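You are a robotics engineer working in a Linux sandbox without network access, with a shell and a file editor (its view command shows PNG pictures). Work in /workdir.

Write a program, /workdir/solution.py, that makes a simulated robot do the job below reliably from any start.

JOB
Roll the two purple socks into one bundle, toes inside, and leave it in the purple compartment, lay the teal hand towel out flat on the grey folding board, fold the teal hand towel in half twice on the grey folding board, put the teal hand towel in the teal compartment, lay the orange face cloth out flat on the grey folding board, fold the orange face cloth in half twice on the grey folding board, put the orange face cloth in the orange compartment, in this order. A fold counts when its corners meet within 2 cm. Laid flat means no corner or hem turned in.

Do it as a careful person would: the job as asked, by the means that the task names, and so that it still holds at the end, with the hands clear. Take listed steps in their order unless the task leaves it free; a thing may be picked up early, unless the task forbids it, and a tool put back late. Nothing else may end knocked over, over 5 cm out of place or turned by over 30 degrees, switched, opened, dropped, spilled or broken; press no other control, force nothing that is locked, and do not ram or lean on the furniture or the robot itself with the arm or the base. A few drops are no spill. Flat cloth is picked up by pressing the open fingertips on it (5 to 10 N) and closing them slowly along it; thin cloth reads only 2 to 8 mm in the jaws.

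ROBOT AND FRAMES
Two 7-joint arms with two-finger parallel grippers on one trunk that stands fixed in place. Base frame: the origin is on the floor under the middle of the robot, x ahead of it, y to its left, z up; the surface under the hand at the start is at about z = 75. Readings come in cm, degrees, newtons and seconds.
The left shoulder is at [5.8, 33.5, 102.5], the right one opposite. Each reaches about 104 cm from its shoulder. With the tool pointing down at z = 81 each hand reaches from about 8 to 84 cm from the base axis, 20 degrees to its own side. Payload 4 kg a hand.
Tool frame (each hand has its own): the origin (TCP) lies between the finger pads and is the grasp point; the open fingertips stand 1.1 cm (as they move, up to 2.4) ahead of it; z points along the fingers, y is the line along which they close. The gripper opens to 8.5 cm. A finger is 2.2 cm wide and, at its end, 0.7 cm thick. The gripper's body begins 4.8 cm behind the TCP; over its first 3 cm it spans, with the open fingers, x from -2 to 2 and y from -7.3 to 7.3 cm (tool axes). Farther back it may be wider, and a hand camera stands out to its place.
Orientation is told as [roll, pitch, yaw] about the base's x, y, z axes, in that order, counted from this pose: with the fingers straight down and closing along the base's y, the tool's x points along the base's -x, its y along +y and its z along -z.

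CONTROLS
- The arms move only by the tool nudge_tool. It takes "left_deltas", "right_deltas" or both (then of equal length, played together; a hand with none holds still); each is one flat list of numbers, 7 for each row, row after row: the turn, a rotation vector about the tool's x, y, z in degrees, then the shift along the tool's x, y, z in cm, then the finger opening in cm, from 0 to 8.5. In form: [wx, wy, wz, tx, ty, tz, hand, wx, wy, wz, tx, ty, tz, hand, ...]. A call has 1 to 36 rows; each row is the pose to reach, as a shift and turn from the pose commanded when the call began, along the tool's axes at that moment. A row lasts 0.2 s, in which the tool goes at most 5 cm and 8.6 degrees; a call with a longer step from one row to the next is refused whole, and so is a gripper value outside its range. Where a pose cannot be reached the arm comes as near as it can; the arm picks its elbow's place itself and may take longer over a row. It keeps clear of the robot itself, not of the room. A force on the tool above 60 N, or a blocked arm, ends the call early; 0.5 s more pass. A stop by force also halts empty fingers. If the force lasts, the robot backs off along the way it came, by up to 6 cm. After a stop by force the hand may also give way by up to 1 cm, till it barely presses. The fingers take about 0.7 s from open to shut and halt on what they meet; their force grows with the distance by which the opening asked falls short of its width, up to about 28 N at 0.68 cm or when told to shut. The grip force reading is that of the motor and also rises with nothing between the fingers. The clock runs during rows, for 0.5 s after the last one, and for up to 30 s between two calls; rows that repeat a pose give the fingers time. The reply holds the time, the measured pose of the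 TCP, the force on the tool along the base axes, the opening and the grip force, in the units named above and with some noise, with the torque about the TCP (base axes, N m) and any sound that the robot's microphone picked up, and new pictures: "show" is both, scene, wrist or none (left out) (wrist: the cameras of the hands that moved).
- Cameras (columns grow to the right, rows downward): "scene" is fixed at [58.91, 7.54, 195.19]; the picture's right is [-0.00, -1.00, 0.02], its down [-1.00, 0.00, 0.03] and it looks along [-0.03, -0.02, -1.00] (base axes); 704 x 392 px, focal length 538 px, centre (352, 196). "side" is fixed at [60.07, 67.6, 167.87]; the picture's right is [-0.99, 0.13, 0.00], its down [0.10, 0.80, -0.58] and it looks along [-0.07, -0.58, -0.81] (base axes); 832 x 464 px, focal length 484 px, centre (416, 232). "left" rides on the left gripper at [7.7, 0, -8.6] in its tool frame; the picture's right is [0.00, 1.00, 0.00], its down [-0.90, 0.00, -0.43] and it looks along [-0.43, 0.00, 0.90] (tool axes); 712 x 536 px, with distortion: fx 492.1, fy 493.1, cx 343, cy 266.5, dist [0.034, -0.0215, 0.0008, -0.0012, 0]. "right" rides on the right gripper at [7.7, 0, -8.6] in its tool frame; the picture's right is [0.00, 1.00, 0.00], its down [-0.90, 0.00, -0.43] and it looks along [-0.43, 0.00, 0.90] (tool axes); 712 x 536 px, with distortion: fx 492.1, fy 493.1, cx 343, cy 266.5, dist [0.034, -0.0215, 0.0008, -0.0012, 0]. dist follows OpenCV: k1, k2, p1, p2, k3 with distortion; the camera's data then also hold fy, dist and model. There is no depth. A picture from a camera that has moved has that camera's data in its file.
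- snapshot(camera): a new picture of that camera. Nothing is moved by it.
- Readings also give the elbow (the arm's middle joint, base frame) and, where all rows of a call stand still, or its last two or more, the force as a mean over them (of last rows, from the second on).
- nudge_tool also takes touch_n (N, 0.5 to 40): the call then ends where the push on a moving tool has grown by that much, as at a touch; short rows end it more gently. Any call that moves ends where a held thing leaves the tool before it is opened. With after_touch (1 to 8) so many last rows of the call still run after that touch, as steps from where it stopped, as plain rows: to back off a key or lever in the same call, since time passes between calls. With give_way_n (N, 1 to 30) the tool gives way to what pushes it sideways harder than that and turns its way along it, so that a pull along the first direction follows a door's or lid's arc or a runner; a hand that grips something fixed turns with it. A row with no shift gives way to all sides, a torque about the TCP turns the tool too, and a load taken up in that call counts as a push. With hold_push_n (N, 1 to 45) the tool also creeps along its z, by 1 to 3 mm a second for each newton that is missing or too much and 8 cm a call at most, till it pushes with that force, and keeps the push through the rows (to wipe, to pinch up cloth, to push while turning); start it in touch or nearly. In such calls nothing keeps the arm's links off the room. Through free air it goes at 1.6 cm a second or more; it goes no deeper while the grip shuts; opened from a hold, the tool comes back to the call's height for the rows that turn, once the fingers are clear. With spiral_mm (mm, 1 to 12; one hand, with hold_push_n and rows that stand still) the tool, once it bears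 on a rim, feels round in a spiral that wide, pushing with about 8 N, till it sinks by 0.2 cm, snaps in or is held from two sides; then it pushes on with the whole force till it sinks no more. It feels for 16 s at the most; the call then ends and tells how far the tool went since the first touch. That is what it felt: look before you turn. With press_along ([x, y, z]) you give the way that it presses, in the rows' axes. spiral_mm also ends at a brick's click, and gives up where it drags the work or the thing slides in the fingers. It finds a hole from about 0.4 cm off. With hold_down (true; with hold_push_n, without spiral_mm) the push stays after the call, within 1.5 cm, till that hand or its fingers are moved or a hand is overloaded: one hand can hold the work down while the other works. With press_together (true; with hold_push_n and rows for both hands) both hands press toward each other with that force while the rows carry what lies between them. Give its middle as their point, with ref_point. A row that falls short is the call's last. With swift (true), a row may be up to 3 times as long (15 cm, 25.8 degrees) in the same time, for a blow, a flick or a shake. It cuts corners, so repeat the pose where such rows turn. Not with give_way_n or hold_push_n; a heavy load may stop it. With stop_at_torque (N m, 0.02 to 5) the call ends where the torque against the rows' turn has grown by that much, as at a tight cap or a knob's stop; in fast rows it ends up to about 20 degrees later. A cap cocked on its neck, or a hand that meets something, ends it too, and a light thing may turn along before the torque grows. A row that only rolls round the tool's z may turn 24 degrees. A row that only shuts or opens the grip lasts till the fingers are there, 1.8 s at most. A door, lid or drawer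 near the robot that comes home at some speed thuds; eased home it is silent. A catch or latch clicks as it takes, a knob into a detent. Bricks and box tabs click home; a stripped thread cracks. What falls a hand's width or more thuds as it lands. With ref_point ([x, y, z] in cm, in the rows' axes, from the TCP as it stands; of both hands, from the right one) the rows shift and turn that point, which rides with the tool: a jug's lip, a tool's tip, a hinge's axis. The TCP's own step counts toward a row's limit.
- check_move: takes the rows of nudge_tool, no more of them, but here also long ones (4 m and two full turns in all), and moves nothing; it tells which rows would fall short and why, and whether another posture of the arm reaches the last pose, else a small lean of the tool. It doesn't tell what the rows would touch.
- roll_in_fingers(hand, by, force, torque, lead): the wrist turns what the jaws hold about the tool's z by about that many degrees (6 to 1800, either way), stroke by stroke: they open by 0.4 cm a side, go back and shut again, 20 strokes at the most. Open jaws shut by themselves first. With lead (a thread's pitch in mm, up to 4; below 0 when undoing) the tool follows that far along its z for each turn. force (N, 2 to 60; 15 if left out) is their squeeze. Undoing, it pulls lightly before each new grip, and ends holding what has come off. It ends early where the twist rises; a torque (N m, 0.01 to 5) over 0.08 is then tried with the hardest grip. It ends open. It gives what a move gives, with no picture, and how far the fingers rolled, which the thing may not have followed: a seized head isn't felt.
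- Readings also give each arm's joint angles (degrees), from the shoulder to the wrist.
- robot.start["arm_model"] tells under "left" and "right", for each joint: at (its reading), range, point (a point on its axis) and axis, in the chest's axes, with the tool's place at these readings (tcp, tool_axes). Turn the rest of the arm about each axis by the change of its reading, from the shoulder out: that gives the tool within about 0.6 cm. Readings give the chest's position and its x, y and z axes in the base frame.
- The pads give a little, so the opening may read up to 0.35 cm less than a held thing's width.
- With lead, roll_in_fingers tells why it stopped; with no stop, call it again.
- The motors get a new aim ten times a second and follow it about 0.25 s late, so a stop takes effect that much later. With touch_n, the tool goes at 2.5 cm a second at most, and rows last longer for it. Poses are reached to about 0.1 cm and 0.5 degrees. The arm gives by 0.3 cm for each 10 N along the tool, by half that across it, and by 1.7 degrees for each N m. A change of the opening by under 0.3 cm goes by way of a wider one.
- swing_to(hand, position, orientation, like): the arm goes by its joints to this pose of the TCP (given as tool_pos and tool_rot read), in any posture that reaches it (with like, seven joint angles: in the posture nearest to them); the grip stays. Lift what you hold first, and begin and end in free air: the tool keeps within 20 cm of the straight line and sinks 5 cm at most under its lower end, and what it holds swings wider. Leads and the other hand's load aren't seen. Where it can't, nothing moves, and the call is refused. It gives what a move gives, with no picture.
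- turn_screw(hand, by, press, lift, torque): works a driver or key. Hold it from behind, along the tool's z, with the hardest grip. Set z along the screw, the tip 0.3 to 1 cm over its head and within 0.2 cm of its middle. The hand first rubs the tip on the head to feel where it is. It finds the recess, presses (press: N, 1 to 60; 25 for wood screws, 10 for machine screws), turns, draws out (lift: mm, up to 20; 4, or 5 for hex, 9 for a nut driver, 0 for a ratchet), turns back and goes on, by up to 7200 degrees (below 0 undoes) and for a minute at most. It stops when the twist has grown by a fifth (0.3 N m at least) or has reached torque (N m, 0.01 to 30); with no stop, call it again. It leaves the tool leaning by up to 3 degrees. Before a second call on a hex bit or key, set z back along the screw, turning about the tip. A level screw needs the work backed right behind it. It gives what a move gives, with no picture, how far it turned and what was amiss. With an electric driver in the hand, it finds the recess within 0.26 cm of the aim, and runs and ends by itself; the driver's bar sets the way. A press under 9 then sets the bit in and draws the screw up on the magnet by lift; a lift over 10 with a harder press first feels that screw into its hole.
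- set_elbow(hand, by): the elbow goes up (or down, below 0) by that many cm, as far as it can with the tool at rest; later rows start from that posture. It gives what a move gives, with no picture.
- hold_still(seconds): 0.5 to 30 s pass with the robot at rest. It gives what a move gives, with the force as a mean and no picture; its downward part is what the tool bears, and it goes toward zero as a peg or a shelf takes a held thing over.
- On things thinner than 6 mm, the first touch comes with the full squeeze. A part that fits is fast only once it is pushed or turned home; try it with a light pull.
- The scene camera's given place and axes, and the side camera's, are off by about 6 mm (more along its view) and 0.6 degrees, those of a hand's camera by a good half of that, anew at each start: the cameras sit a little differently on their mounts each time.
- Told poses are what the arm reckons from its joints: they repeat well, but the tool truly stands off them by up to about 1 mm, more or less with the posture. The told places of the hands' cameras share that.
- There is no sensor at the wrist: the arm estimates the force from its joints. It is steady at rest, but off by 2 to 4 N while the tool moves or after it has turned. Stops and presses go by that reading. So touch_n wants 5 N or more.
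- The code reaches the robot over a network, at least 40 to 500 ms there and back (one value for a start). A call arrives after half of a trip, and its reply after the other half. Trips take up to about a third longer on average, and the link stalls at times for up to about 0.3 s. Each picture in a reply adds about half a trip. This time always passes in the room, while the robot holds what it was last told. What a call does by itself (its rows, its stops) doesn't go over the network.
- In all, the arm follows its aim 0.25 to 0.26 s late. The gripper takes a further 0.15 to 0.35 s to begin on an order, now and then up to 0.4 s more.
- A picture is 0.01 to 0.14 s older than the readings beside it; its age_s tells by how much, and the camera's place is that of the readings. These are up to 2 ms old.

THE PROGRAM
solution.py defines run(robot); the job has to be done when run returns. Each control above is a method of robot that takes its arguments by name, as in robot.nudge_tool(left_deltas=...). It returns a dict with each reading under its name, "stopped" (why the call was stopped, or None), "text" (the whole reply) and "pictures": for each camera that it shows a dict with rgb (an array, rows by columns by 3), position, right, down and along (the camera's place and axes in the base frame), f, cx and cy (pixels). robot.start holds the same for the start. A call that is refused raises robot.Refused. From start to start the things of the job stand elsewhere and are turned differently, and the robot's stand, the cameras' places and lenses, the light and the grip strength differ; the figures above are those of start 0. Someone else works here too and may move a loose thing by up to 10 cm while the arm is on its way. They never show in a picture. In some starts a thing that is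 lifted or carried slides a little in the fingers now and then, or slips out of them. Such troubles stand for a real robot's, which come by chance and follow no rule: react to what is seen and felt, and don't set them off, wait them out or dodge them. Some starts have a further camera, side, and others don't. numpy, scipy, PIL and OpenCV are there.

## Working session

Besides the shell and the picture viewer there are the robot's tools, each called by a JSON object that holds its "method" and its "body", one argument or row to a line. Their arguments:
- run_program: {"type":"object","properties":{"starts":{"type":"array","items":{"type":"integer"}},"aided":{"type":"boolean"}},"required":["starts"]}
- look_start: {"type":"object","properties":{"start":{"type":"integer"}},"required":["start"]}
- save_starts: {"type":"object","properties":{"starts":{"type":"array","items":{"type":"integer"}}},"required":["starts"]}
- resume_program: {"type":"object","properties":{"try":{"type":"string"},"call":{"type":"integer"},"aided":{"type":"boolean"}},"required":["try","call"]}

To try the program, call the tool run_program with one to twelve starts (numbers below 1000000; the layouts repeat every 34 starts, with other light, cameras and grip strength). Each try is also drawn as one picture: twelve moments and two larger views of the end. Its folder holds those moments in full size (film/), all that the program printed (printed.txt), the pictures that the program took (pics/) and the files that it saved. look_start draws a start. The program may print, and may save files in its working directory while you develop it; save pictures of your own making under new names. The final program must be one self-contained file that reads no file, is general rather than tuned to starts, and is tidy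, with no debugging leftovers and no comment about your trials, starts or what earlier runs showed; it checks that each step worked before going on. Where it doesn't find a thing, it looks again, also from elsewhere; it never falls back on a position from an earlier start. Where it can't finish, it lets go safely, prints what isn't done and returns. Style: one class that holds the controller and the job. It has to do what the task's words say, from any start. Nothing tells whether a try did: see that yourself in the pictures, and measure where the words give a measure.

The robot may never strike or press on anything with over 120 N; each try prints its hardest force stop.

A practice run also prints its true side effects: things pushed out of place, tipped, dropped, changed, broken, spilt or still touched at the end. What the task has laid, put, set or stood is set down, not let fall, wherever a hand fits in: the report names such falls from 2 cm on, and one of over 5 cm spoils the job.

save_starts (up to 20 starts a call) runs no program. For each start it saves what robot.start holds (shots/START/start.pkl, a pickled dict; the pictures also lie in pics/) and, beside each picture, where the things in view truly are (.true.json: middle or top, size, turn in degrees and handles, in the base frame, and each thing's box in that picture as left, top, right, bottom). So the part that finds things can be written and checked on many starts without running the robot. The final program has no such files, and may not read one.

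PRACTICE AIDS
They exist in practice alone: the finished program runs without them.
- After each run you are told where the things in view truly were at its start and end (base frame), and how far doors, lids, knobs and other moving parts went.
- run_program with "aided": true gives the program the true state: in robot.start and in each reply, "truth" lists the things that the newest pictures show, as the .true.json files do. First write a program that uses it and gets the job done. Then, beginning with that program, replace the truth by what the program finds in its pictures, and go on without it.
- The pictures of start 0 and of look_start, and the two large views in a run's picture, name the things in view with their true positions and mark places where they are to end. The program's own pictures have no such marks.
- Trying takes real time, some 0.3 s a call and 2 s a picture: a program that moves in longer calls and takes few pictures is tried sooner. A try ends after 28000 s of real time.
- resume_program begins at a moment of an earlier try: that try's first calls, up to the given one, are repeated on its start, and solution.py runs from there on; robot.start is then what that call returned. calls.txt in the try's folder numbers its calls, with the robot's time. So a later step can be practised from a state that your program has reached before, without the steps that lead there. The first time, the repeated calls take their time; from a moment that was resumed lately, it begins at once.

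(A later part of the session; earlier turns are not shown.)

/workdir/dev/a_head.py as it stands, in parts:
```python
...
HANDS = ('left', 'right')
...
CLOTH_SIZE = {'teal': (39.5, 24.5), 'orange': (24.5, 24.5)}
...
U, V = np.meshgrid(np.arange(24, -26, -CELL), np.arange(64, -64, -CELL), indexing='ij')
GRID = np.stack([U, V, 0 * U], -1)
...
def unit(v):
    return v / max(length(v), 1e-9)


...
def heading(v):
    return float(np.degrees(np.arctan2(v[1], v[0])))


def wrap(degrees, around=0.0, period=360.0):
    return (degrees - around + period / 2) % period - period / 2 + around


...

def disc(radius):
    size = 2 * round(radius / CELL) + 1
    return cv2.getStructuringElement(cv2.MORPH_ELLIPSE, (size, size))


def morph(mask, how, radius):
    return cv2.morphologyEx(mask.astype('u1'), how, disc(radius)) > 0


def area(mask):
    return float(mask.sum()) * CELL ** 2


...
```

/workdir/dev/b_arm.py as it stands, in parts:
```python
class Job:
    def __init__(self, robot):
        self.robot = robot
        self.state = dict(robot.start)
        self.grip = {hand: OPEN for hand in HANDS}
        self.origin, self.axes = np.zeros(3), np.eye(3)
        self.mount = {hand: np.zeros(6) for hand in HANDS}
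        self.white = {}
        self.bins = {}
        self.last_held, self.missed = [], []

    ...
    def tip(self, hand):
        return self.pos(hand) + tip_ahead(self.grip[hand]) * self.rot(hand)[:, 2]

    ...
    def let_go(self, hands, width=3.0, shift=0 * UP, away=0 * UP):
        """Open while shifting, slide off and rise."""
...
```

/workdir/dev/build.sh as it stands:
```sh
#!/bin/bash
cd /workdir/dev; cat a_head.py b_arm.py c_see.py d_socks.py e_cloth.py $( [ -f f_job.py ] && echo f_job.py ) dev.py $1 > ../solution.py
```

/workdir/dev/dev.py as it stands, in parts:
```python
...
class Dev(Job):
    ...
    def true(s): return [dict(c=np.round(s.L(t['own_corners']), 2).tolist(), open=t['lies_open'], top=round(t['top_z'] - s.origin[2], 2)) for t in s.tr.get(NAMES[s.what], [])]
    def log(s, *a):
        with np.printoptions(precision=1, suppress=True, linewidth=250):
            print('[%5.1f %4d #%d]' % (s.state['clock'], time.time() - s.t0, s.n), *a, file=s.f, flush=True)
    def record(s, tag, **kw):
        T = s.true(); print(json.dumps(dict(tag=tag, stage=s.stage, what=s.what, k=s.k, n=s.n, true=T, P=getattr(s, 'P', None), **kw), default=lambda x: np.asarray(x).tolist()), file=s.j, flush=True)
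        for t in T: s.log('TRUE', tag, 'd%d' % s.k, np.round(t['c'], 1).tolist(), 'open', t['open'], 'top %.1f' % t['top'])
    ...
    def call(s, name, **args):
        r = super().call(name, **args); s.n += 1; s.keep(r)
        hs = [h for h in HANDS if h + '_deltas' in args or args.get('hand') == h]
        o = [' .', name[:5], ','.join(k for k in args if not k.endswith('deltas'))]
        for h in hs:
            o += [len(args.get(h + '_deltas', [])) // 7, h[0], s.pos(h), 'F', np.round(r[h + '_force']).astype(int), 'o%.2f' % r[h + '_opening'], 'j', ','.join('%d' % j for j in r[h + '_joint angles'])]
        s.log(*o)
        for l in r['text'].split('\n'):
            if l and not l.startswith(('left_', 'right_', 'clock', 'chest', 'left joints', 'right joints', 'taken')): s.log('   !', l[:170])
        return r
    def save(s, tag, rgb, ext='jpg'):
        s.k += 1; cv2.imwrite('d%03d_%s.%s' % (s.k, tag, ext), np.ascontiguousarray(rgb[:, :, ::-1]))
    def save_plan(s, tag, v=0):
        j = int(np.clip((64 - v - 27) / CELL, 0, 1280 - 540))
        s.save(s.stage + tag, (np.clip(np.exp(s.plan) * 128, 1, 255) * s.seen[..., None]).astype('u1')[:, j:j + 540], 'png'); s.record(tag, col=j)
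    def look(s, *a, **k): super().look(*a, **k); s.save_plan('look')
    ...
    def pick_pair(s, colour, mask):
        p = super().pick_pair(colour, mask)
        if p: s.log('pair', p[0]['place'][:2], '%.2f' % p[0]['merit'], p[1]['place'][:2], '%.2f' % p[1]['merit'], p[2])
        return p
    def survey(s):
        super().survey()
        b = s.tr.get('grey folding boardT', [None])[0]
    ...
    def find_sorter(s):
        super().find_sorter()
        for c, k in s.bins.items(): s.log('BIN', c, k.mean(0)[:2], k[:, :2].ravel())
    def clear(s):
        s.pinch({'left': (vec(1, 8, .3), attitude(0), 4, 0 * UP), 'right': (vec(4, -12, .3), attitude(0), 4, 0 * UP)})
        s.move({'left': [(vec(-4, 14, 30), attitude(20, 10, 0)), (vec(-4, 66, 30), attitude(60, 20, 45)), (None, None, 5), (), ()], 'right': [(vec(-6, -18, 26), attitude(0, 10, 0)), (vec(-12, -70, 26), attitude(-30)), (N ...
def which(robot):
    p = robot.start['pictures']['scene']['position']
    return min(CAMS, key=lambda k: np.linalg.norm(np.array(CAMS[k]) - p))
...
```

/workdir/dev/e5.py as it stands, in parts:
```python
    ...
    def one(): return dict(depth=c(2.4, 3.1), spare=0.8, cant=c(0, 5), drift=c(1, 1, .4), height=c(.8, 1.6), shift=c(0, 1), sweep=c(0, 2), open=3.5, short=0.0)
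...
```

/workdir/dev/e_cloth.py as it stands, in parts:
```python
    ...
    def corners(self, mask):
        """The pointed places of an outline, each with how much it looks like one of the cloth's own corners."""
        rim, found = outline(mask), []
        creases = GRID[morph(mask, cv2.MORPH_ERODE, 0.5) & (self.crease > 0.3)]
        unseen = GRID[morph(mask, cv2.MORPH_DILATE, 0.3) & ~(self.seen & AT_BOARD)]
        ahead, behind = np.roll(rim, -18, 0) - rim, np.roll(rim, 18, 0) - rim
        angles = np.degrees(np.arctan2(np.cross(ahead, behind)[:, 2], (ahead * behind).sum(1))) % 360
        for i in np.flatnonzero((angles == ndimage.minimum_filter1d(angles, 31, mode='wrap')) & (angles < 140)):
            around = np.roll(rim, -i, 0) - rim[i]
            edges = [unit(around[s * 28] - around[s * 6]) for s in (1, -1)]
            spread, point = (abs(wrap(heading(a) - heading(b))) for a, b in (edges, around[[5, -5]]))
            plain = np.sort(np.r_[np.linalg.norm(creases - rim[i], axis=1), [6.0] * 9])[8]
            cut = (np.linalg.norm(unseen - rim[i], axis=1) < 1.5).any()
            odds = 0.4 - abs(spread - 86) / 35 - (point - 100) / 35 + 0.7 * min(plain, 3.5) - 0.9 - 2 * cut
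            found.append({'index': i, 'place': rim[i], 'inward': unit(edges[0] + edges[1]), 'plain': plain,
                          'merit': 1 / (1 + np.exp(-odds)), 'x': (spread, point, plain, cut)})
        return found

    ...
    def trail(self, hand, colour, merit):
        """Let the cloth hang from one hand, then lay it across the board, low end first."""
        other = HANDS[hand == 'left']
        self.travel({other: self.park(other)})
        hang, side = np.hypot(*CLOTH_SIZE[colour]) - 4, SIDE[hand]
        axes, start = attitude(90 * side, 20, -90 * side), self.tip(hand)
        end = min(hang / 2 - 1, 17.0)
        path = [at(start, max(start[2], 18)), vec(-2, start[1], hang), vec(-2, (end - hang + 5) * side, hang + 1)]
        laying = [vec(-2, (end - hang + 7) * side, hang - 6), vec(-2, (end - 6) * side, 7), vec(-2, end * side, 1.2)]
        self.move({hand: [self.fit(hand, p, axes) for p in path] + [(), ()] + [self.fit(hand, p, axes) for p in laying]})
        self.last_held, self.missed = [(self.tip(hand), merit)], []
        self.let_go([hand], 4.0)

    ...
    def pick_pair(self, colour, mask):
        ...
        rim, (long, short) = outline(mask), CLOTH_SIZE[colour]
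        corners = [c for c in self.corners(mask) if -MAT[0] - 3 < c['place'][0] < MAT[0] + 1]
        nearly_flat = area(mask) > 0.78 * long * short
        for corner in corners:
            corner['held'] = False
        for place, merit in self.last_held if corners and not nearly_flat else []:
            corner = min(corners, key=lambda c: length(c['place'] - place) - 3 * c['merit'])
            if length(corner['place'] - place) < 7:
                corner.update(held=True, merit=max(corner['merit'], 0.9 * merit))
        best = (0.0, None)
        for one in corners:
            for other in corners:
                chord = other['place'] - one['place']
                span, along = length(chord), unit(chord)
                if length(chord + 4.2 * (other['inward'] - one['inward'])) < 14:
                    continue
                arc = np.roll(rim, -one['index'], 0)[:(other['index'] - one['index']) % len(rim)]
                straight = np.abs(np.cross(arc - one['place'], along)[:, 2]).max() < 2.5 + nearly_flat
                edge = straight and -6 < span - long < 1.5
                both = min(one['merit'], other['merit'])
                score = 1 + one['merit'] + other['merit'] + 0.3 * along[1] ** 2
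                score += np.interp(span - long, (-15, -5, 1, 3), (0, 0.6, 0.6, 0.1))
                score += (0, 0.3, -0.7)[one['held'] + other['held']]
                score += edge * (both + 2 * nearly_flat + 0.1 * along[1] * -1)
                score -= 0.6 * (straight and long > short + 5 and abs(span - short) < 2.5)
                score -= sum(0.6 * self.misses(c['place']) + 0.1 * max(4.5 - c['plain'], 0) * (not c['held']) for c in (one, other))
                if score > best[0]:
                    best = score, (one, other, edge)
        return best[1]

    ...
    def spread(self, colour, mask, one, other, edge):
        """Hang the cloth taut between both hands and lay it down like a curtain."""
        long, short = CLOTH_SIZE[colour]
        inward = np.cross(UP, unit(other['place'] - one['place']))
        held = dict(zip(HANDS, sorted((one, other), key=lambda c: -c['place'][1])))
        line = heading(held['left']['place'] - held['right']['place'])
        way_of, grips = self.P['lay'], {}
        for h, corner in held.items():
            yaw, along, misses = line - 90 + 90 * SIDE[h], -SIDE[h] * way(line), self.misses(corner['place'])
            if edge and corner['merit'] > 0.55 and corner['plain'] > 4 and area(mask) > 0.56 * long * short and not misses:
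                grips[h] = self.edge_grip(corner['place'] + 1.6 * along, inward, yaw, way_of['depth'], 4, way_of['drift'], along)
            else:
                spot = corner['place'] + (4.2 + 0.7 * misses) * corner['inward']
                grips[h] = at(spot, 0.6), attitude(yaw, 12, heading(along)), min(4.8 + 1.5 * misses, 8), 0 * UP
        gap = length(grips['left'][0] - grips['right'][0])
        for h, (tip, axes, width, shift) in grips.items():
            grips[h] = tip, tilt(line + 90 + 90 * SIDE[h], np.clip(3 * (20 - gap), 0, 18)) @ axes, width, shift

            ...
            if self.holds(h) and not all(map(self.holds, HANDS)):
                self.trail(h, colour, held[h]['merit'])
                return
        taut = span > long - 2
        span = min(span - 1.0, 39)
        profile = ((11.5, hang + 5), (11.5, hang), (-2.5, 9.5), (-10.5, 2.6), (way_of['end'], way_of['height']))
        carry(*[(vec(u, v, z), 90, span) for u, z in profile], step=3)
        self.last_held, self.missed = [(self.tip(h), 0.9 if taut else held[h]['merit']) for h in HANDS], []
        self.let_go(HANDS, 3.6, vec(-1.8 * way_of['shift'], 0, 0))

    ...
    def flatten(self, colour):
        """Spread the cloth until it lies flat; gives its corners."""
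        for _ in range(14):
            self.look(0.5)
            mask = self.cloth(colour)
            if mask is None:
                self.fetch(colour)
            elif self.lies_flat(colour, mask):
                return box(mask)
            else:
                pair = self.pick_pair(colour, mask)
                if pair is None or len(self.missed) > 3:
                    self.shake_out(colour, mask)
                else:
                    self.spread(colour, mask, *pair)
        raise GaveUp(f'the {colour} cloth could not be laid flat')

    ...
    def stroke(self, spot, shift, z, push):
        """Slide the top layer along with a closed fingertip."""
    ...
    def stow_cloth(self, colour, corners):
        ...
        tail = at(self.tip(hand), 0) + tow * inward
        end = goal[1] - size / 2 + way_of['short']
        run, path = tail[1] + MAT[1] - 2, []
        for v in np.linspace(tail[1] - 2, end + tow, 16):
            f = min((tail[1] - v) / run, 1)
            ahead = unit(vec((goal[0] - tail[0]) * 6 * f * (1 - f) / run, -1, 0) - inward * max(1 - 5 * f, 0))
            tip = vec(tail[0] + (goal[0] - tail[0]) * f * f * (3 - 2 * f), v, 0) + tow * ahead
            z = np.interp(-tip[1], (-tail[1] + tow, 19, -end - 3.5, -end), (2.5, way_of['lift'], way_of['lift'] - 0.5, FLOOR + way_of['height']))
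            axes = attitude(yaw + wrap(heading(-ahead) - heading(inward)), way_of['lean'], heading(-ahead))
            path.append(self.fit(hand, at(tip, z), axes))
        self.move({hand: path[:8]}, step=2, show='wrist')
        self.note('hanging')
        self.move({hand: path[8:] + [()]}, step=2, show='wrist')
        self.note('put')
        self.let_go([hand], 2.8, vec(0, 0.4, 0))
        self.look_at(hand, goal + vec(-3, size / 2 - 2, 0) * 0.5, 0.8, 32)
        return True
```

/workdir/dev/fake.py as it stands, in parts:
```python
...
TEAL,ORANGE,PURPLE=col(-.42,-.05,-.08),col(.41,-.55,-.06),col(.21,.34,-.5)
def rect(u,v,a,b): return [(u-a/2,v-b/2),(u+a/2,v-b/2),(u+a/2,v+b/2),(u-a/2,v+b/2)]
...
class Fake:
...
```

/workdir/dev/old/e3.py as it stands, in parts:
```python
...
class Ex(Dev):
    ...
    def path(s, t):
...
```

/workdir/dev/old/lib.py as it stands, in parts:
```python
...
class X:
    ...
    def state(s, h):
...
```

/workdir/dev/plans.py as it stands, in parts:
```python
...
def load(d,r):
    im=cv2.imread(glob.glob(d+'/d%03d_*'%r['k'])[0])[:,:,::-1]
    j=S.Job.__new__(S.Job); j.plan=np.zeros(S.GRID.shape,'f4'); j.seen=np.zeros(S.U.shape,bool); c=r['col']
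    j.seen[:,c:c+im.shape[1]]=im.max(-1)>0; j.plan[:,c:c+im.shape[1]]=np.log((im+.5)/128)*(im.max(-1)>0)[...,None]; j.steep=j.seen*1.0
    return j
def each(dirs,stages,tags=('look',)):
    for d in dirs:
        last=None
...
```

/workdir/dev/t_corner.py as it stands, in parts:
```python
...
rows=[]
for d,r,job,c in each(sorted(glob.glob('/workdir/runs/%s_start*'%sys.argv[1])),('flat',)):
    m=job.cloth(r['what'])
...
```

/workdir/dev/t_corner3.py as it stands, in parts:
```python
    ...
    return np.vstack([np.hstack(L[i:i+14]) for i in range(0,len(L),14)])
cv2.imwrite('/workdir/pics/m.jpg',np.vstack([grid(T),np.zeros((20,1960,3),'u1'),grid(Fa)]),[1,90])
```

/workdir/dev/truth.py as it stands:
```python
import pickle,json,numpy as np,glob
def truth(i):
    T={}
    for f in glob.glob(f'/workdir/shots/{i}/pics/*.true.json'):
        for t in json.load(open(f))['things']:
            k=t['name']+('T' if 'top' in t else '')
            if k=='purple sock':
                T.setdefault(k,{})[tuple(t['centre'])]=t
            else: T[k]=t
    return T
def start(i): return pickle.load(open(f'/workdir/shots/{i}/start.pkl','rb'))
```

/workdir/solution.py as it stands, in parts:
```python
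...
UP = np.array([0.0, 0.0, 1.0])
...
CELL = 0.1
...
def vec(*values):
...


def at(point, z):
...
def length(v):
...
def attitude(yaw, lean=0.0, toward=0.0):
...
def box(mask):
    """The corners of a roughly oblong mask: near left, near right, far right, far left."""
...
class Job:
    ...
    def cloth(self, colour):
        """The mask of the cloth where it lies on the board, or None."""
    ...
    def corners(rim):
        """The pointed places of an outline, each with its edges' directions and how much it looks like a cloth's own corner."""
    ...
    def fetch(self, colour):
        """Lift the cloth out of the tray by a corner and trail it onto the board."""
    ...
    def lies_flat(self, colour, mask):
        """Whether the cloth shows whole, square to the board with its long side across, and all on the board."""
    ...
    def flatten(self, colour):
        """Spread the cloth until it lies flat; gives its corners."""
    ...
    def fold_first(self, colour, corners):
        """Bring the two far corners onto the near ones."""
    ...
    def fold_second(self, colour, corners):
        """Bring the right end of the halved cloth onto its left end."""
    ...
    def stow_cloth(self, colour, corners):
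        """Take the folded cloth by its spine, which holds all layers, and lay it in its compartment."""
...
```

```bash
cd /workdir/dev; python3 - <<'E'
s=open('dev.py').read()
s=s[:s.index('def which(robot)')]
s=s.replace("if p: s.log('pair', p[0]['place'][:2], '%.2f' % p[0]['merit'], p[1]['place'][:2], '%.2f' % p[1]['merit'], p[2])",
"if p: s.log('pair', p[0]['place'][:2], '%.2f' % p[0]['merit'], p[0]['held'], p[1]['place'][:2], '%.2f' % p[1]['merit'], p[1]['held'], p[2]); s.record('pair', pair=[p[0]['place'], p[1]['place']], edge=p[2], held=s.last_held, missed=s.missed)")
s=s.replace("attitude(0), 4, 0 * UP), 'right': (vec(4, -12, .3), attitude(0), 4, 0 * UP)})","attitude(0), 5.5, 0 * UP), 'right': (vec(7, -10, .3), attitude(0), 5.5, 0 * UP)})").replace("vec(1, 8, .3)","vec(0, 10, .3)")
s=s.replace("for l in r['text'].split('\\n'):\n            if l and not l.startswith((","for l in r['text'].split('\\n'):\n            if l and not l.startswith(('stops so far', ")
s=s.replace("    def save_plan(s, tag, v=0):\n","    def save_plan(s, tag, v=0):\n        s.ks = int(np.clip((64 - v - 27) / CELL, 0, 1280 - 540)); cv2.imwrite('c%03d.png' % (s.k + 1), np.clip(s.crease * 100, 0, 255).astype('u1')[:, s.ks:s.ks + 540])\n")
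open('dev.py','w').write(s)
s=open('plans.py').read()
s=s.replace("j.steep=j.seen*1.0\n","""j.steep=j.seen*1.0
    j.crease=S.ndimage.gaussian_gradient_magnitude(j.plan.mean(-1),1.0)/S.CELL; j.last_held=[]; j.missed=[]; j.note=lambda *a:None
    if glob.glob(d+'/c%03d.png'%r['k']): j.crease[:,c:c+im.shape[1]]=cv2.imread(d+'/c%03d.png'%r['k'],0)/100
""")
open('plans.py','w').write(s)
E
sed -n '/def clear/,$p' dev.py
cat > e6.py <<'E'
def draw(rng):
    c = lambda *a: a[rng.integers(len(a))]
    return dict(lay=dict(depth=2.4, drift=c(1, .5), height=c(.5, 1.0), shift=1, end=-13.0),
                first=dict(depth=c(2.1, 2.5), cant=4, drift=c(1, .5), height=c(.8, 1.2), short=0.2),
                second=dict(depth=c(2.6, 3.3, 4.3), cant=c(6, 12), drift=c(1, .4), height=c(1.5, 2.0), lean=c(0, 28), short=0.0, aside=5.0),
                stow=dict(depth=c(3.0, 4.2), drift=c(0, .5), height=1.0, lift=c(4.2, 6.5), lean=c(10, 22), short=1.2), fix=(c(0, 0, 1), c(0, 1), c(3, 6)))
def true_corners(s): return np.array(s.true()[0]['c'])
def spreadof(c): return np.linalg.norm(c[:, None, :2] - c[None, :, :2], axis=-1).max()
def cycle(s, colour, rng):
    s.stage = 'flat'; K = s.flatten(colour); s.log('P', s.P); c0 = true_corners(s)
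    order = [int(np.argmin(np.linalg.norm(c0 - k, axis=1))) for k in K]
    s.stage = 'f1'
    if not s.fold_first(colour, K): return False
    aims = (K[0] + vec(2, -1.5, 0), K[1] + vec(2, 1.5, 0))
    s.look(1.0, aims, 36); K1 = box(s.cloth(colour)); s.log('box', K1[:, :2].ravel())
    c = true_corners(s)[order]; e = [at(c[0] - c[3], 0), at(c[1] - c[2], 0)]; i = int(length(e[1]) > length(e[0]))
    s.log('F1ERR', e[0][:2], e[1][:2])
    if length(e[i]) > 4: return False
    if s.P['fix'][0] or length(e[i]) > 1.3:
        s.stage = 'x1'; s.log('STROKE', i, e[i][:2], s.P['fix'][2]); s.stroke(at(c[3 - i], 0) + vec(3, 3 * (2 * i - 1), 0), e[i], 0.9, s.P['fix'][2])
        s.look(1.0, aims, 36); K1 = box(s.cloth(colour)); c = true_corners(s)[order]; s.log('F1ERR', (c[0] - c[3])[:2], (c[1] - c[2])[:2])
    s.stage = 'f2'
    if not s.fold_second(colour, K1): return False
    aims = (K[0] + vec(2, -1, 0), (K1[0] + K1[2]) / 2 - vec(0, 1.5, 0))
    s.look(1.5, aims, 32); K2 = box(s.cloth(colour)); s.log('box', K2[:, :2].ravel())
    c = true_corners(s)[order][[0, 3, 2, 1]]; s.log('F2ERR', (c[1:] - c[0])[:, :2].ravel(), 'spread %.2f' % spreadof(c))
    if spreadof(c) > 6: return False
    if s.P['fix'][1] or spreadof(c) > 2.5:
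        e = at(c[:2].mean(0) - c[2:].mean(0), 0); e = e if length(e) > .6 else vec(0, .8, 0)
        s.stage = 'x2'; s.log('STROKE', e[:2], s.P['fix'][2]); s.stroke(at(c[3], 0) + vec(3.5, -3, 0), e, 1.8, s.P['fix'][2])
        s.look(1.5, aims, 32); K2 = box(s.cloth(colour)); c = true_corners(s)[order][[0, 3, 2, 1]]; s.log('F2ERR', (c[1:] - c[0])[:, :2].ravel(), 'spread %.2f' % spreadof(c))
    s.stage = 'stow'
    if not s.stow_cloth(colour, K2): return False
    c = true_corners(s)[order][[0, 3, 2, 1]]; s.log('STOWERR', (c[1:] - c[0])[:, :2].ravel(), 'spread %.2f' % spreadof(c), 'at', c[0])
    return True
def run(robot):
    s = Dev(robot); rng = np.random.default_rng(int(abs(robot.start['pictures']['scene']['position'][1]) * 100))
    try:
        s.survey(); s.find_sorter(); s.clear()
        for colour in ('teal', 'orange')[::1 if rng.random() < .6 else -1]:
            if s.state['clock'] > 480: break
            s.what = colour; s.P = draw(rng); s.stage = 'fetch'; s.fetch(colour)
            while not cycle(s, colour, rng) and s.state['clock'] < 520: s.P = draw(rng)
    except Exception: s.log(traceback.format_exc())
E
./build.sh e6.py; cat > t_pair.py <<'E'
from plans import *
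from solution import *
ims=[];X=[]
for d,r,job,c in each(sorted(glob.glob('/workdir/runs/%s_start*'%sys.argv[1])),('flat',)):
    m=job.cloth(r['what'])
    if m is None: continue
    notes=[]; job.note=lambda *a:notes.append(a); ok=job.lies_flat(r['what'],m)
    if r['true'][0]['open']>.88: print(d[-2:],r['k'],r['what'],r['true'][0]['open'],c[:,2].max(),ok,notes[0][1].round(1),round(notes[0][2]),notes[0][3].round())
    im=np.ascontiguousarray(np.clip(np.exp(job.plan)*150,0,255).astype('u1')[:,370:910,::-1]); px=lambda p:(int((27-p[1])*10),int((24-p[0])*10))
    for k in job.corners(m):
        cv2.putText(im,'%d'%(k['merit']*10),px(k['place']),0,1.2,(0,255,255),3); X.append((k['merit'],np.linalg.norm(c[:,:2]-k['place'][:2],axis=1).min()<1.6,*k['x']))
    for p in c: cv2.circle(im,px(p),7,(0,0,255),-1)
    p=job.pick_pair(r['what'],m)
    if p and not ok: cv2.line(im,px(p[0]['place']),px(p[1]['place']),(0,255,0) if p[2] else (255,0,0),4)
    ims.append(cv2.resize(im,(166,154),interpolation=cv2.INTER_AREA))
X=np.array(X,float); y=X[:,1]>0; print('auc',(X[y,0][:,None]>X[~y,0][None]).mean()); print([(round(a,1),int(((X[:,0]>a)&(X[:,0]<a+.2)).sum()),y[(X[:,0]>a)&(X[:,0]<a+.2)].mean().round(2)) for a in np.arange(0,1,.2)])
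while len(ims)%12: ims.append(ims[0]*0)
cv2.imwrite('/workdir/pics/m.jpg',np.vstack([np.hstack(ims[i:i+12]) for i in range(0,len(ims),12)]),[1,90])
E
python3 t_pair.py 007
```

```text
    def clear(s):
        s.pinch({'left': (vec(0, 10, .3), attitude(0), 5.5, 0 * UP), 'right': (vec(7, -10, .3), attitude(0), 5.5, 0 * UP)})
        s.move({'left': [(vec(-4, 14, 30), attitude(20, 10, 0)), (vec(-4, 66, 30), attitude(60, 20, 45)), (None, None, 5), (), ()], 'right': [(vec(-6, -18, 26), attitude(0, 10, 0)), (vec(-12, -70, 26), attitude(-30)), (None, None, 5), (), ()]})
t1 11 teal 0.98 1.6 False [39.1 24.9 38.8 22.2] 936 [ 84.  90.  96. 105.]
t1 12 teal 0.99 1.8 True [38.9 24.8 39.2 23.9] 957 [ 84.  89.  96. 103.]
10 8 teal 0.97 1.34 True [39.6 23.4 39.2 24.2] 943 [ 94.  86. 101. 106.]
10 19 teal 1.0 0.64 True [38.6 24.8 40.1 24.9] 975 [88. 94. 95. 87.]
11 7 orange 0.98 1.5 True [23.4 24.3 24.4 24. ] 576 [88. 82. 93. 88.]
11 8 orange 0.98 0.9 True [23.7 24.  24.5 24.3] 584 [84. 87. 96. 91.]
11 9 orange 1.0 1.2 True [23.6 23.7 24.5 24.6] 585 [81. 81. 98. 88.]
11 10 orange 1.0 0.9 True [24.2 24.4 24.3 24.2] 602 [73. 91. 93. 89.]
11 29 orange 0.96 0.5 False [22.6 24.3 24.9 24.5] 572 [78. 85. 90. 84.]
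11 30 orange 0.98 0.5 False [24.  22.4 24.5 23.5] 585 [ 87.  96. 116.  82.]
11 31 orange 0.96 0.3 False [23.5 23.8 24.4 22.7] 568 [78. 79. 94. 93.]
19 14 teal 0.89 0.56 False [39.1 20.9 39.1 22.2] 862 [ 84.  88. 101.  86.]
19 15 teal 0.91 0.56 False [38.9 21.  39.6 23.5] 868 [ 80.  91. 100.  85.]
19 16 teal 0.9 0.56 False [38.7 21.2 39.7 23.5] 869 [86. 91. 99. 85.]
19 18 teal 0.9 0.56 False [38.7 20.9 39.7 23.6] 865 [86. 94. 98. 86.]
19 19 teal 1.0 1.06 True [39.1 25.  39.7 24. ] 969 [90. 92. 96. 91.]
t2 15 orange 0.94 0.91 False [23.4 21.7 24.4 23.3] 559 [ 59. 105.  87.  91.]
t2 16 orange 0.95 0.71 False [23.1 23.8 22.7 23.4] 570 [121.  71. 118.  94.]
30 7 orange 0.9 1.17 False [23.4 24.4 24.7 22.6] 539 [90. 79. 79. 82.]
30 8 orange 1.0 0.87 False [24.2 24.6 25.4 23.8] 599 [95. 84. 79. 82.]
t8 9 teal 1.0 1.27 True [39.4 24.4 39.7 25. ] 965 [98. 87. 88. 94.]
auc 0.880082304526749
[(np.float64(0.0), 127, np.float64(0.16)), (np.float64(0.2), 73, np.float64(0.27)), (np.float64(0.4), 65, np.float64(0.54)), (np.float64(0.6), 132, np.float64(0.93)), (np.float64(0.8), 46, np.float64(0.98))]
```

View /workdir/pics/m.jpg

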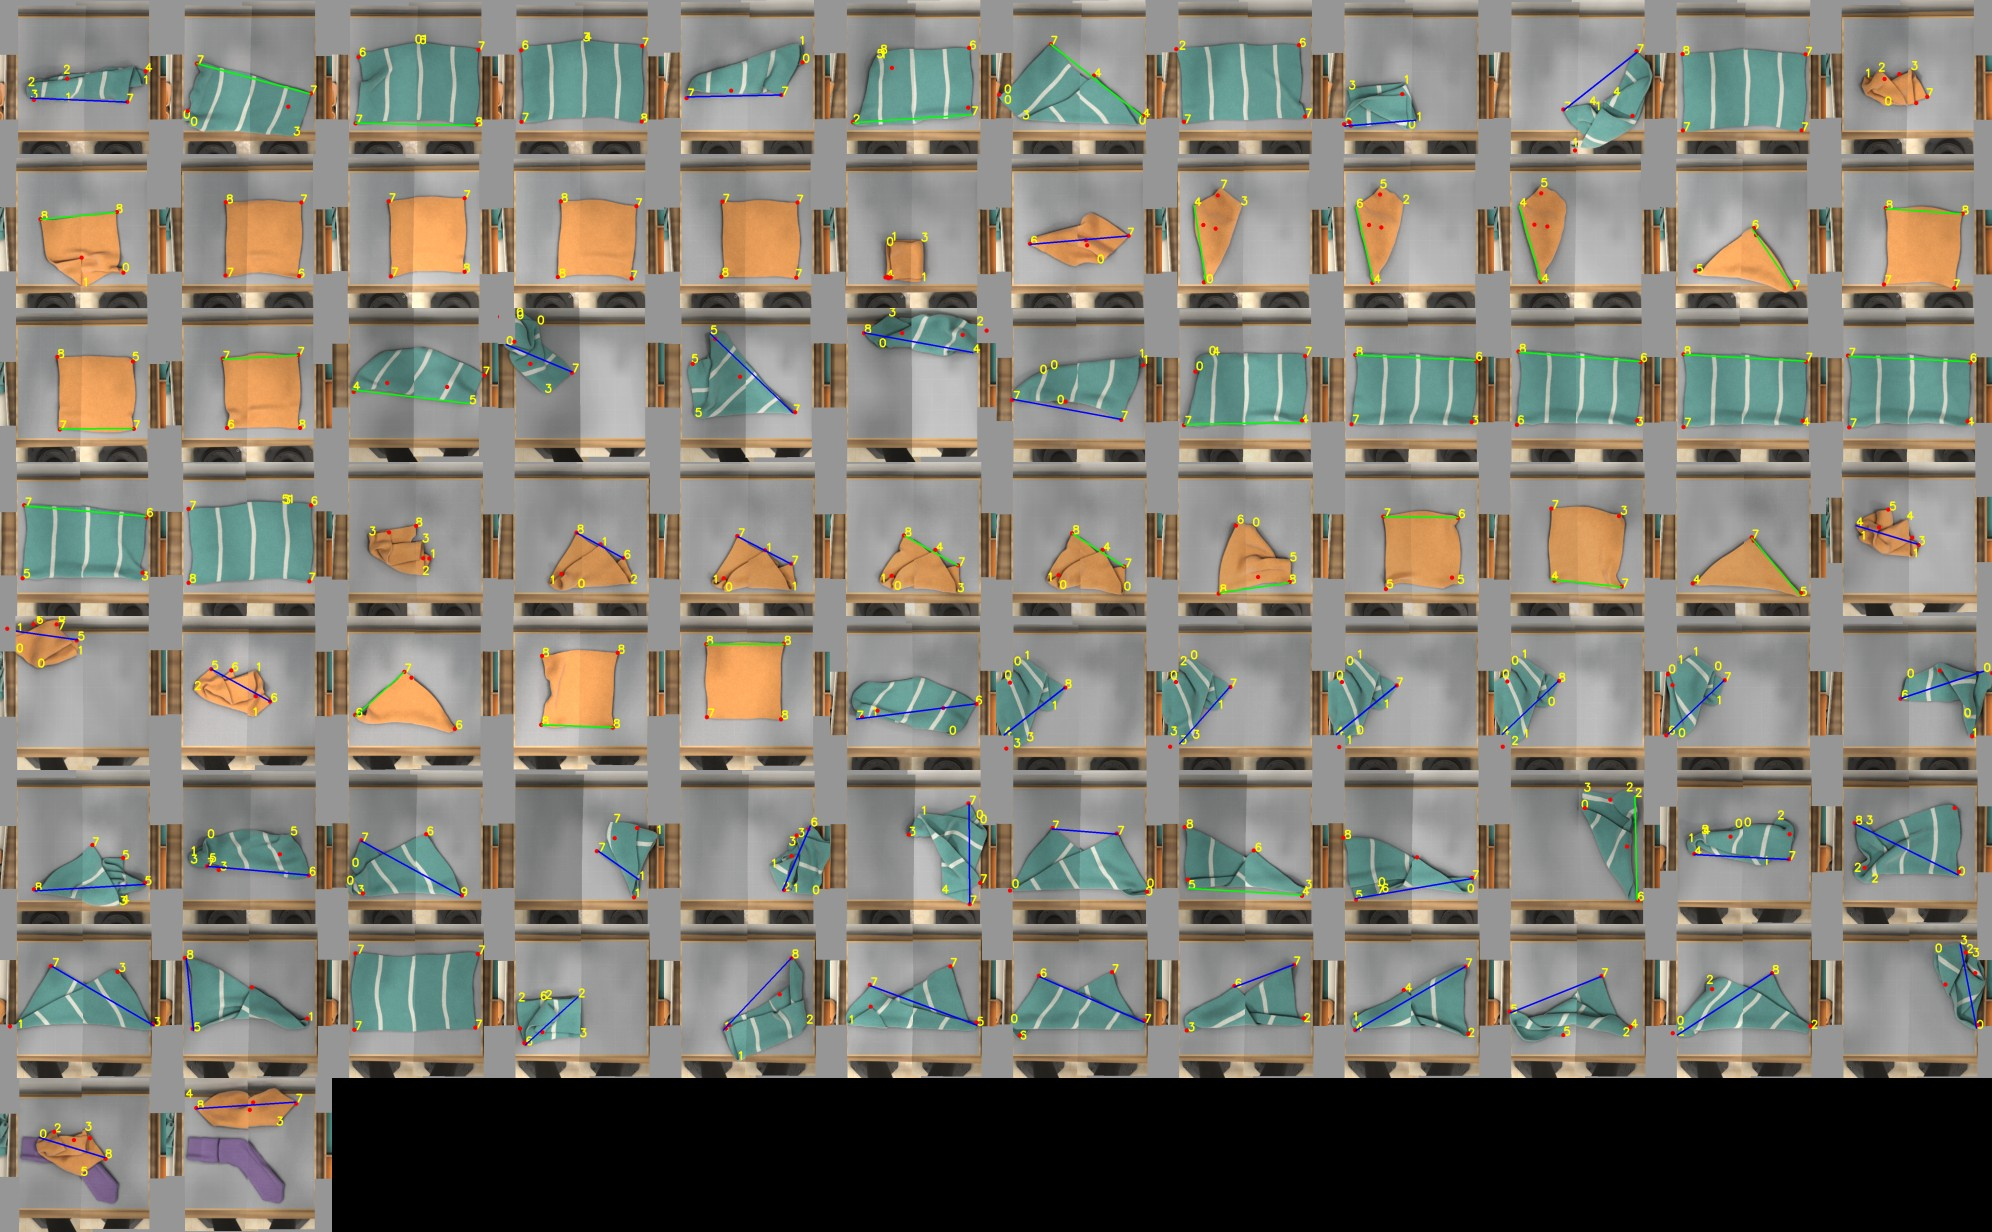

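```bash
cd /workdir/dev; python3 - <<'E'
def sub(f,a,b):
    s=open(f).read(); assert s.count(a)==1,(f,a); open(f,'w').write(s.replace(a,b))
sub('e_cloth.py',"odds = 0.4 - abs(spread - 86) / 35 - (point - 100) / 35 + 0.7 * min(plain, 3.5) - 0.9 - 2 * cut","odds = 1.3 * min(plain, 3.5) - abs(spread - 86) / 18 - (point - 100) / 18 - 4 * cut - 1")
sub('e_cloth.py',"        best = (0.0, None)\n","        to_edge = ndimage.distance_transform_edt((self.crease < 0.3) & morph(mask, cv2.MORPH_ERODE, 0.1)) * CELL\n        best = (0.0, None)\n")
sub('e_cloth.py',"                both = min(one['merit'], other['merit'])\n","""                both = min(one['merit'], other['merit'])
                covered = np.mean(to_edge[cell(np.linspace(one['place'], other['place']))] > 1.2)
""")
sub('e_cloth.py',"score = 1 + one['merit'] + other['merit'] + 0.3 * along[1] ** 2\n","score = 1 + one['merit'] + other['merit'] + 0.3 * along[1] ** 2 - 1.5 * covered\n")
sub('e_cloth.py',"score += edge * (both + 2 * nearly_flat + 0.1 * along[1] * -1)","score += edge * (both + 2 * nearly_flat - 0.05 * along[1])")
sub('e_cloth.py',"corner['merit'] > 0.55 and corner['plain'] > 4","corner['merit'] > 0.6 and corner['plain'] > 4")
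sub('a_head.py',"def disc(radius):",'''def cell(points):
    """The plan's rows and columns at these points."""
    return tuple(np.clip(np.round((GRID[0, 0, k] - points[..., k]) / CELL).astype(int), 0, U.shape[k] - 1) for k in (0, 1))


def disc(radius):''')
sub('t_pair.py',"    if m is None: continue\n","    if m is None or len(sys.argv)>2 and not (r['what']=='teal' and .4<r['true'][0]['open']<.8): continue\n")
sub('t_pair.py',"(166,154)","(166,154) if len(sys.argv)<3 else (270,250)")
s=open('t_pair.py').read().replace("%12","%N").replace("i+12","i+N").replace(",12)]",",N)]").replace("ims=[];","N=12 if len(sys.argv)<3 else 7;ims=[];"); open('t_pair.py','w').write(s)
E
./build.sh e6.py; python3 t_pair.py 007 x
```

```text
auc 0.8483297413793104
[(np.float64(0.0), 54, np.float64(0.22)), (np.float64(0.2), 13, np.float64(0.54)), (np.float64(0.4), 11, np.float64(0.45)), (np.float64(0.6), 9, np.float64(0.78)), (np.float64(0.8), 35, np.float64(0.94))]
```

View /workdir/pics/m.jpg

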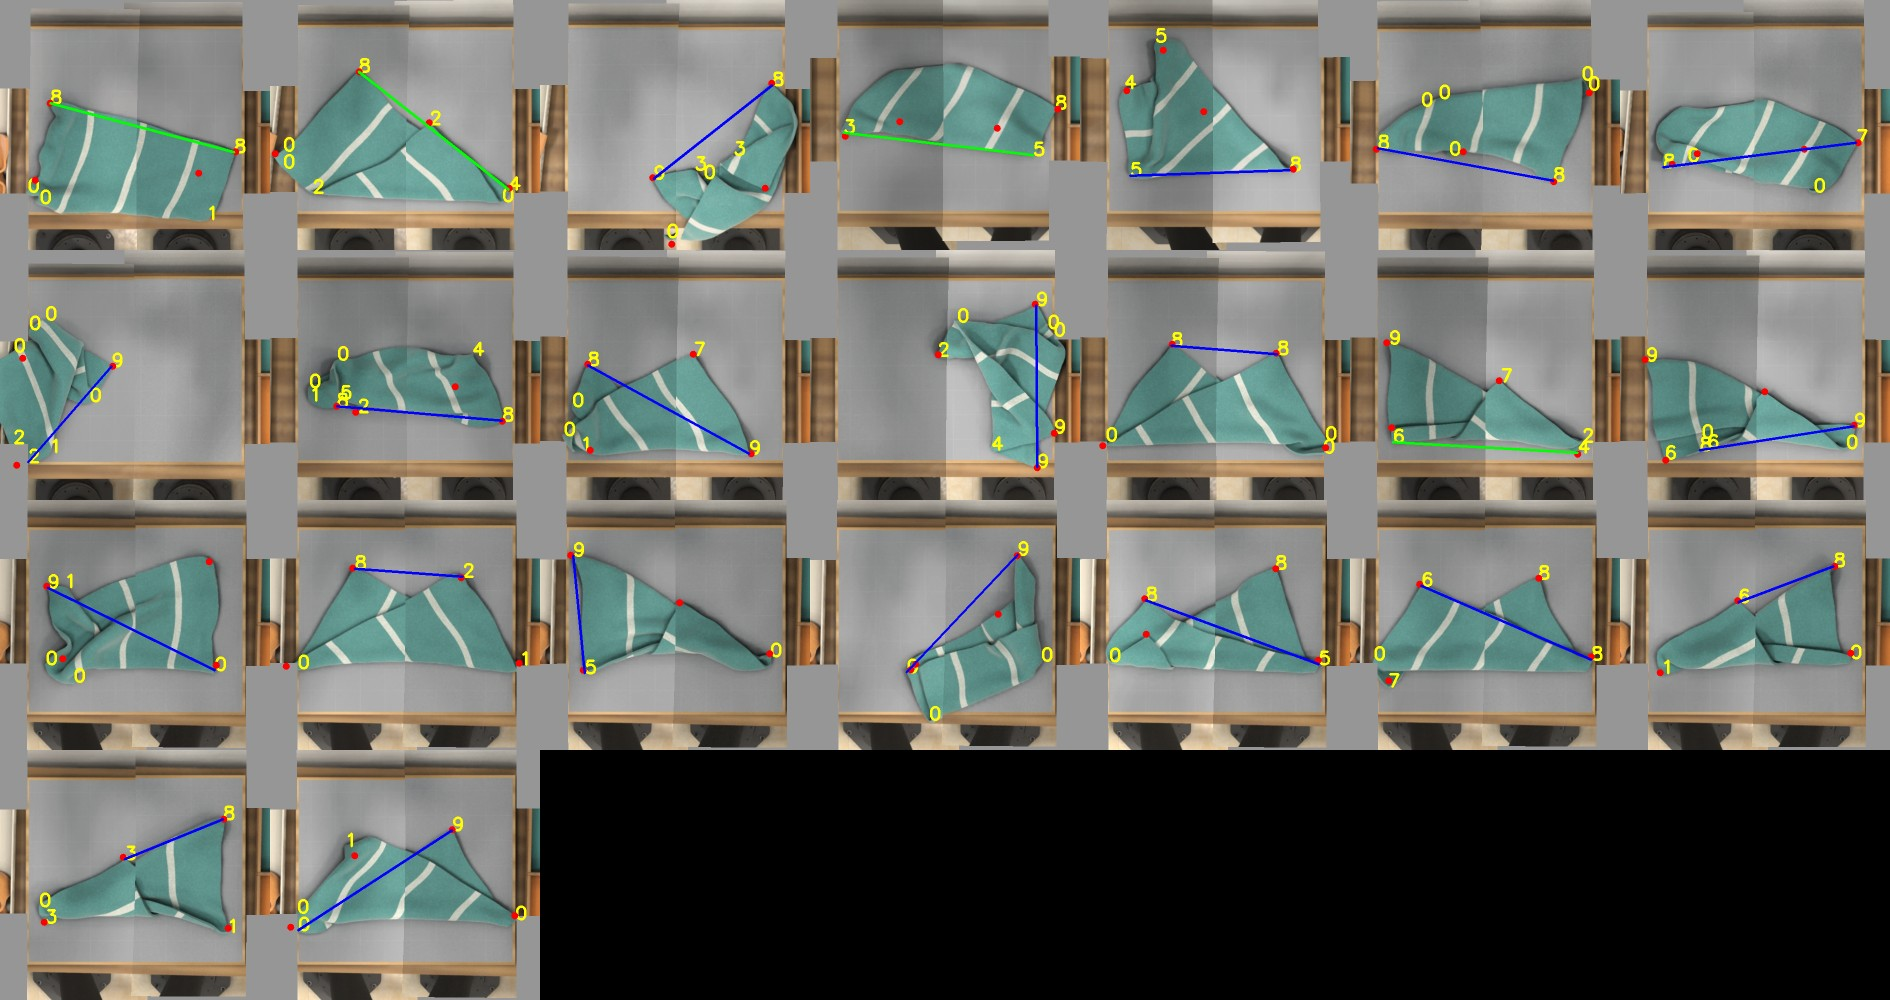

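```bash
cd /workdir/dev; python3 - <<'E'
def sub(f,a,b):
    s=open(f).read(); assert s.count(a)==1,(f,a); open(f,'w').write(s.replace(a,b))
sub('e_cloth.py',"if pair is None or len(self.missed) > 3:","if pair is None or len(self.missed) > 3 or self.lays > 2 and area(mask) < 0.65 * np.prod(CLOTH_SIZE[colour]):")
sub('e_cloth.py',"self.last_held, self.missed = [(self.tip(hand), merit)], []","self.last_held, self.missed, self.lays = [(self.tip(hand), merit)], [], 0")
sub('e_cloth.py',"        self.let_go(HANDS, 3.6, vec(-1.8","        self.lays += 1\n        self.let_go(HANDS, 3.6, vec(-1.8")
sub('e_cloth.py',"            elif self.lies_flat(colour, mask):\n","            elif self.lies_flat(colour, mask):\n                self.last_held, self.missed, self.lays = [], [], 0\n")
sub('b_arm.py',"self.last_held, self.missed = [], []","self.last_held, self.missed, self.lays = [], [], 0")
sub('e_cloth.py',"corner.update(held=True, merit=max(corner['merit'], 0.9 * merit))","corner.update(held=True, merit=max(corner['merit'], 0.9 * merit), inward=unit(corner['inward'] + unit(at(place, 0) - corner['place'])))")
E
./build.sh e6.py; cat > t_fake.py <<'E'
import sys,os; sys.path.insert(0,'/workdir/dev'); sys.path.insert(0,'/workdir')
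os.makedirs('/tmp/t',exist_ok=True); os.chdir('/tmp/t')
from fake import *; import solution as S
r=Fake(int(sys.argv[1])); r.polys=[(TEAL,rect(8,35,16,16)),(ORANGE,rect(-8,35,16,16))]
s=S.Dev(r); s.P=S.draw(np.random.default_rng(0)); s.P['fix']=(1,1,3); s.survey(); s.find_sorter()
def after(name,polys):
    f=getattr(s,name); polys=list(polys)
    def g(*a,**k):
        x=f(*a,**k)
        if polys: r.polys=polys.pop(0)
        return x
    setattr(s,name,g)
after('let_go',[[(TEAL,p)] for p in ([(-5,18),(-9,-10),(0,-19),(8,-12)],[(-15,-16),(-15,19),(10,19),(10,-18)],rect(-3,0,24.5,39.5),rect(-9,0,12.5,39.5),rect(-9,10,12.5,20))])
cs=[[(-15,19,0),(-15,-19,0),(9,-19,0),(9,19,0)]]+[[(-15,19,0),(-15,-19,0),(-14,-19,0),(-15,19,0)]]*2+[[(-15,19,0),(-15,18,0),(-14,18,0),(-15,19,0)]]*9
S.true_corners=lambda s: np.array(cs.pop(0),float)
s.what='teal'; s.fetch('teal'); print(S.cycle(s,'teal',None)); s.clear()
E
python3 t_fake.py 0; tail -32 /tmp/t/log.txt | cut -c1-170; python3 t_spot.py 2>&1 | tail -4; python3 -c "
import sys; sys.path.insert(0,'.')
from truth import *
print([(i,truth(i)['grey folding boardT']['top'][:2]) for i in range(34)])"
```

```text
True
[135.6   11 #55]  . nudge swift,show 9 l [-13.4  22.1  20.9] F [0 0 0] o8.50 j 0,30,-20,80,0,70,60 9 r [-9.1 -4.7 20.9] F [0 0 0] o8.50 j 0,30,-20,80,0,70,59
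[135.6   11 #55] TRUE look d16 [[-4.9, 44.0, 0.1], [-2.8, 26.1, -0.4], [12.1, 25.3, 3.8], [15.2, 43.3, 1.5]] open 0.36 top 4.7
[135.6   11 #55] box [-15.3  19.9 -15.2  -0.   -3.   -0.   -3.1  19.9]
[135.6   11 #55] F2ERR [ 0.  0.  1. -1.  0. -1.] spread 1.41
[135.6   11 #55] STROKE [-0.5  1. ] 3
[137.8   11 #56]  . nudge swift 7 l [-11.5  15.    8.2] F [0 0 0] o0.40 j 0,30,-20,80,0,70,105 7 r [-12.  -36.3  26.9] F [0 0 0] o8.50 j 0,30,-20,80,0,70,59
[139.2   11 #57]  . nudge  3 l [-11.5  15.    4.2] F [0 0 0] o0.40 j 0,30,-20,80,0,70,105
[141.8   11 #58]  . nudge hold_push_n 9 l [-12.   16.    4.2] F [0 0 0] o0.40 j 0,30,-20,80,0,70,105
[143.2   11 #59]  . nudge  3 l [-12.   16.   10.2] F [0 0 0] o0.40 j 0,30,-20,80,0,70,105
[145.4   11 #60]  . nudge swift,show 7 l [-13.4  22.1  20.9] F [0 0 0] o8.50 j 0,30,-20,80,0,70,60 7 r [-9.1 -4.7 20.9] F [0 0 0] o8.50 j 0,30,-20,80,0,70,59
[145.4   11 #60] TRUE look d17 [[-4.9, 44.0, 0.1], [-2.8, 26.1, -0.4], [12.1, 25.3, 3.8], [15.2, 43.3, 1.5]] open 0.36 top 4.7
[145.4   11 #60] F2ERR [ 0.  0.  1. -1.  0. -1.] spread 1.41
[147.2   11 #61]  . nudge swift 5 l [-12.   36.3  26.9] F [0 0 0] o8.50 j 0,30,-20,80,0,70,60
[149.8   11 #62]  . nudge swift,show 9 r [-9.1  1.2  9.8] F [0 0 0] o5.10 j 0,30,-20,80,0,70,150
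[151.4   12 #63]  . nudge  4 r [-9.1  1.2  3.1] F [0 0 0] o5.10 j 0,30,-20,80,0,70,150
[154.8   12 #64]  . nudge hold_push_n,show 13 r [-9.1  2.5  3.1] F [0 0 0] o0.40 j 0,30,-20,80,0,70,150
[154.8   12 #64] NOTE pinched
[154.8   12 #64] TRUE pinched d18 [[-4.9, 44.0, 0.1], [-2.8, 26.1, -0.4], [12.1, 25.3, 3.8], [15.2, 43.3, 1.5]] open 0.36 top 4.7
[160.2   12 #65]  . nudge show 23 r [ 10.7 -21.7   9.1] F [0 0 0] o0.40 j 0,30,-20,80,0,70,-179
[160.2   12 #65] NOTE hanging
[160.2   12 #65] TRUE hanging d19 [[-4.9, 44.0, 0.1], [-2.8, 26.1, -0.4], [12.1, 25.3, 3.8], [15.2, 43.3, 1.5]] open 0.36 top 4.7
[165.2   12 #66]  . nudge show 21 r [  7.4 -50.    2.8] F [0 0 0] o0.40 j 0,30,-20,80,0,70,149
[165.2   12 #66] NOTE put
[165.2   12 #66] TRUE put d20 [[-4.9, 44.0, 0.1], [-2.8, 26.1, -0.4], [12.1, 25.3, 3.8], [15.2, 43.3, 1.5]] open 0.36 top 4.7
[167.4   12 #67]  . nudge  7 r [  7.4 -49.6   8.8] F [0 0 0] o2.80 j 0,30,-20,80,0,70,149
[170.0   12 #68]  . nudge swift,show 9 l [-12.   36.3  26.9] F [0 0 0] o8.50 j 0,30,-20,80,0,70,60 9 r [  5.1 -39.6  20.9] F [0 0 0] o8.50 j 0,30,-20,80,0,70,59
[170.0   12 #68] TRUE at d21 [[-4.9, 44.0, 0.1], [-2.8, 26.1, -0.4], [12.1, 25.3, 3.8], [15.2, 43.3, 1.5]] open 0.36 top 4.7
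[170.0   12 #68] STOWERR [ 0.  0.  1. -1.  0. -1.] spread 1.41 at [-15.  19.   0.]
[172.6   12 #69]  . nudge swift 9 l [-0.  10.   9.2] F [0 0 0] o5.50 j 0,30,-20,80,0,70,150 9 r [  6.7 -10.    9.3] F [0 0 0] o5.50 j 0,30,-20,80,0,70,149
[174.2   12 #70]  . nudge  4 l [-0.  10.   2.5] F [0 0 0] o5.50 j 0,30,-20,80,0,70,150 4 r [  6.7 -10.    2.6] F [0 0 0] o5.50 j 0,30,-20,80,0,70,149
[177.6   12 #71]  . nudge hold_push_n,show 13 l [-0.  10.   2.5] F [0 0 0] o0.40 j 0,30,-20,80,0,70,150 13 r [  6.7 -10.    2.6] F [0 0 0] o0.40 j 0,30,-20,80,0,70,149
[182.8   12 #72]  . nudge  22 l [-4. 66. 30.] F [0 0 0] o5.00 j 0,30,-20,80,0,70,90 22 r [-12. -70.  26.] F [0 0 0] o5.00 j 0,30,-20,80,0,70,119
36 True 1.09 [-0.5 -0.3] -2 True 1.12 [ 0.5 -0.8] 0 {'purple': [[-10.0, -50.0]], 'teal': [[8.0, -41.0]], 'orange': [[-10.0, -34.0]]}
37 True 0.93 [ 1.  -0.3] 0 True 1.07 [2.  1.2] 0 {'purple': [[-10.0, -49.0]], 'teal': [[7.0, -41.0]], 'orange': [[-10.0, -33.0]]}
38 True 1.16 [-0.7  0.9] 1 True 1.16 [-0.7  0.9] 1 {'purple': [[-9.0, -49.0]], 'teal': [[8.0, -41.0]], 'orange': [[-10.0, -34.0]]}
39 True 1.18 [-0.5 -0.3] 0 True 1.24 [-0.5 -0.8] 0 {'purple': [[-10.0, -49.0]], 'teal': [[8.0, -40.0]], 'orange': [[-10.0, -33.0]]}
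[(0, [68.5, 3.8]), (1, [68.5, -1.2]), (2, [63.5, 3.8]), (3, [58.5, -1.2]), (4, [45.7, 51.1]), (5, [68.5, -1.2]), (6, [53.5, -1.2]), (7, [63.5, 8.8]), (8, [57.6, -1.3]), (9, [53.5, 3.8]), (10, [63.5, 3.8]), (11, [67.7, 3.5]), (12, [68.5, 3.8]), (13, [63.5, -1.2]), (14, [53.5, 3.8]), (15, [63.5, 3.8]), (16, [63.5, 3.8]), (17, [62.8, -1.5]), (18, [53.5, 8.8]), (19, [63.5, 13.8]), (20, [68.5, -1.2]), (21, [63.5, 3.8]), (22, [63.5, 3.8]), (23, [53.5, -1.2]), (24, [58.5, -1.2]), (25, [63.5, -1.2]), (26, [63.5, -1.2]), (27, [63.5, 3.8]), (28, [57.8, 4.0]), (29, [58.5, -1.2]), (30, [58.5, -1.2]), (31, [58.5, -1.2]), (32, [63.5, 3.8]), (33, [63.5, 8.8])]
```

```bash
cd /workdir/dev; python3 - <<'E'
def sub(f,a,b):
    s=open(f).read(); assert s.count(a)==1,(f,a); open(f,'w').write(s.replace(a,b))
sub('e_cloth.py',"attitude(yaw + wrap(heading(-ahead) - heading(inward)), way_of['lean']","attitude(yaw + np.clip(wrap(heading(-ahead) - heading(inward)), -20, 20), way_of['lean']")
E
./build.sh e6.py; python3 t_fake.py 14
```

```text
True
```

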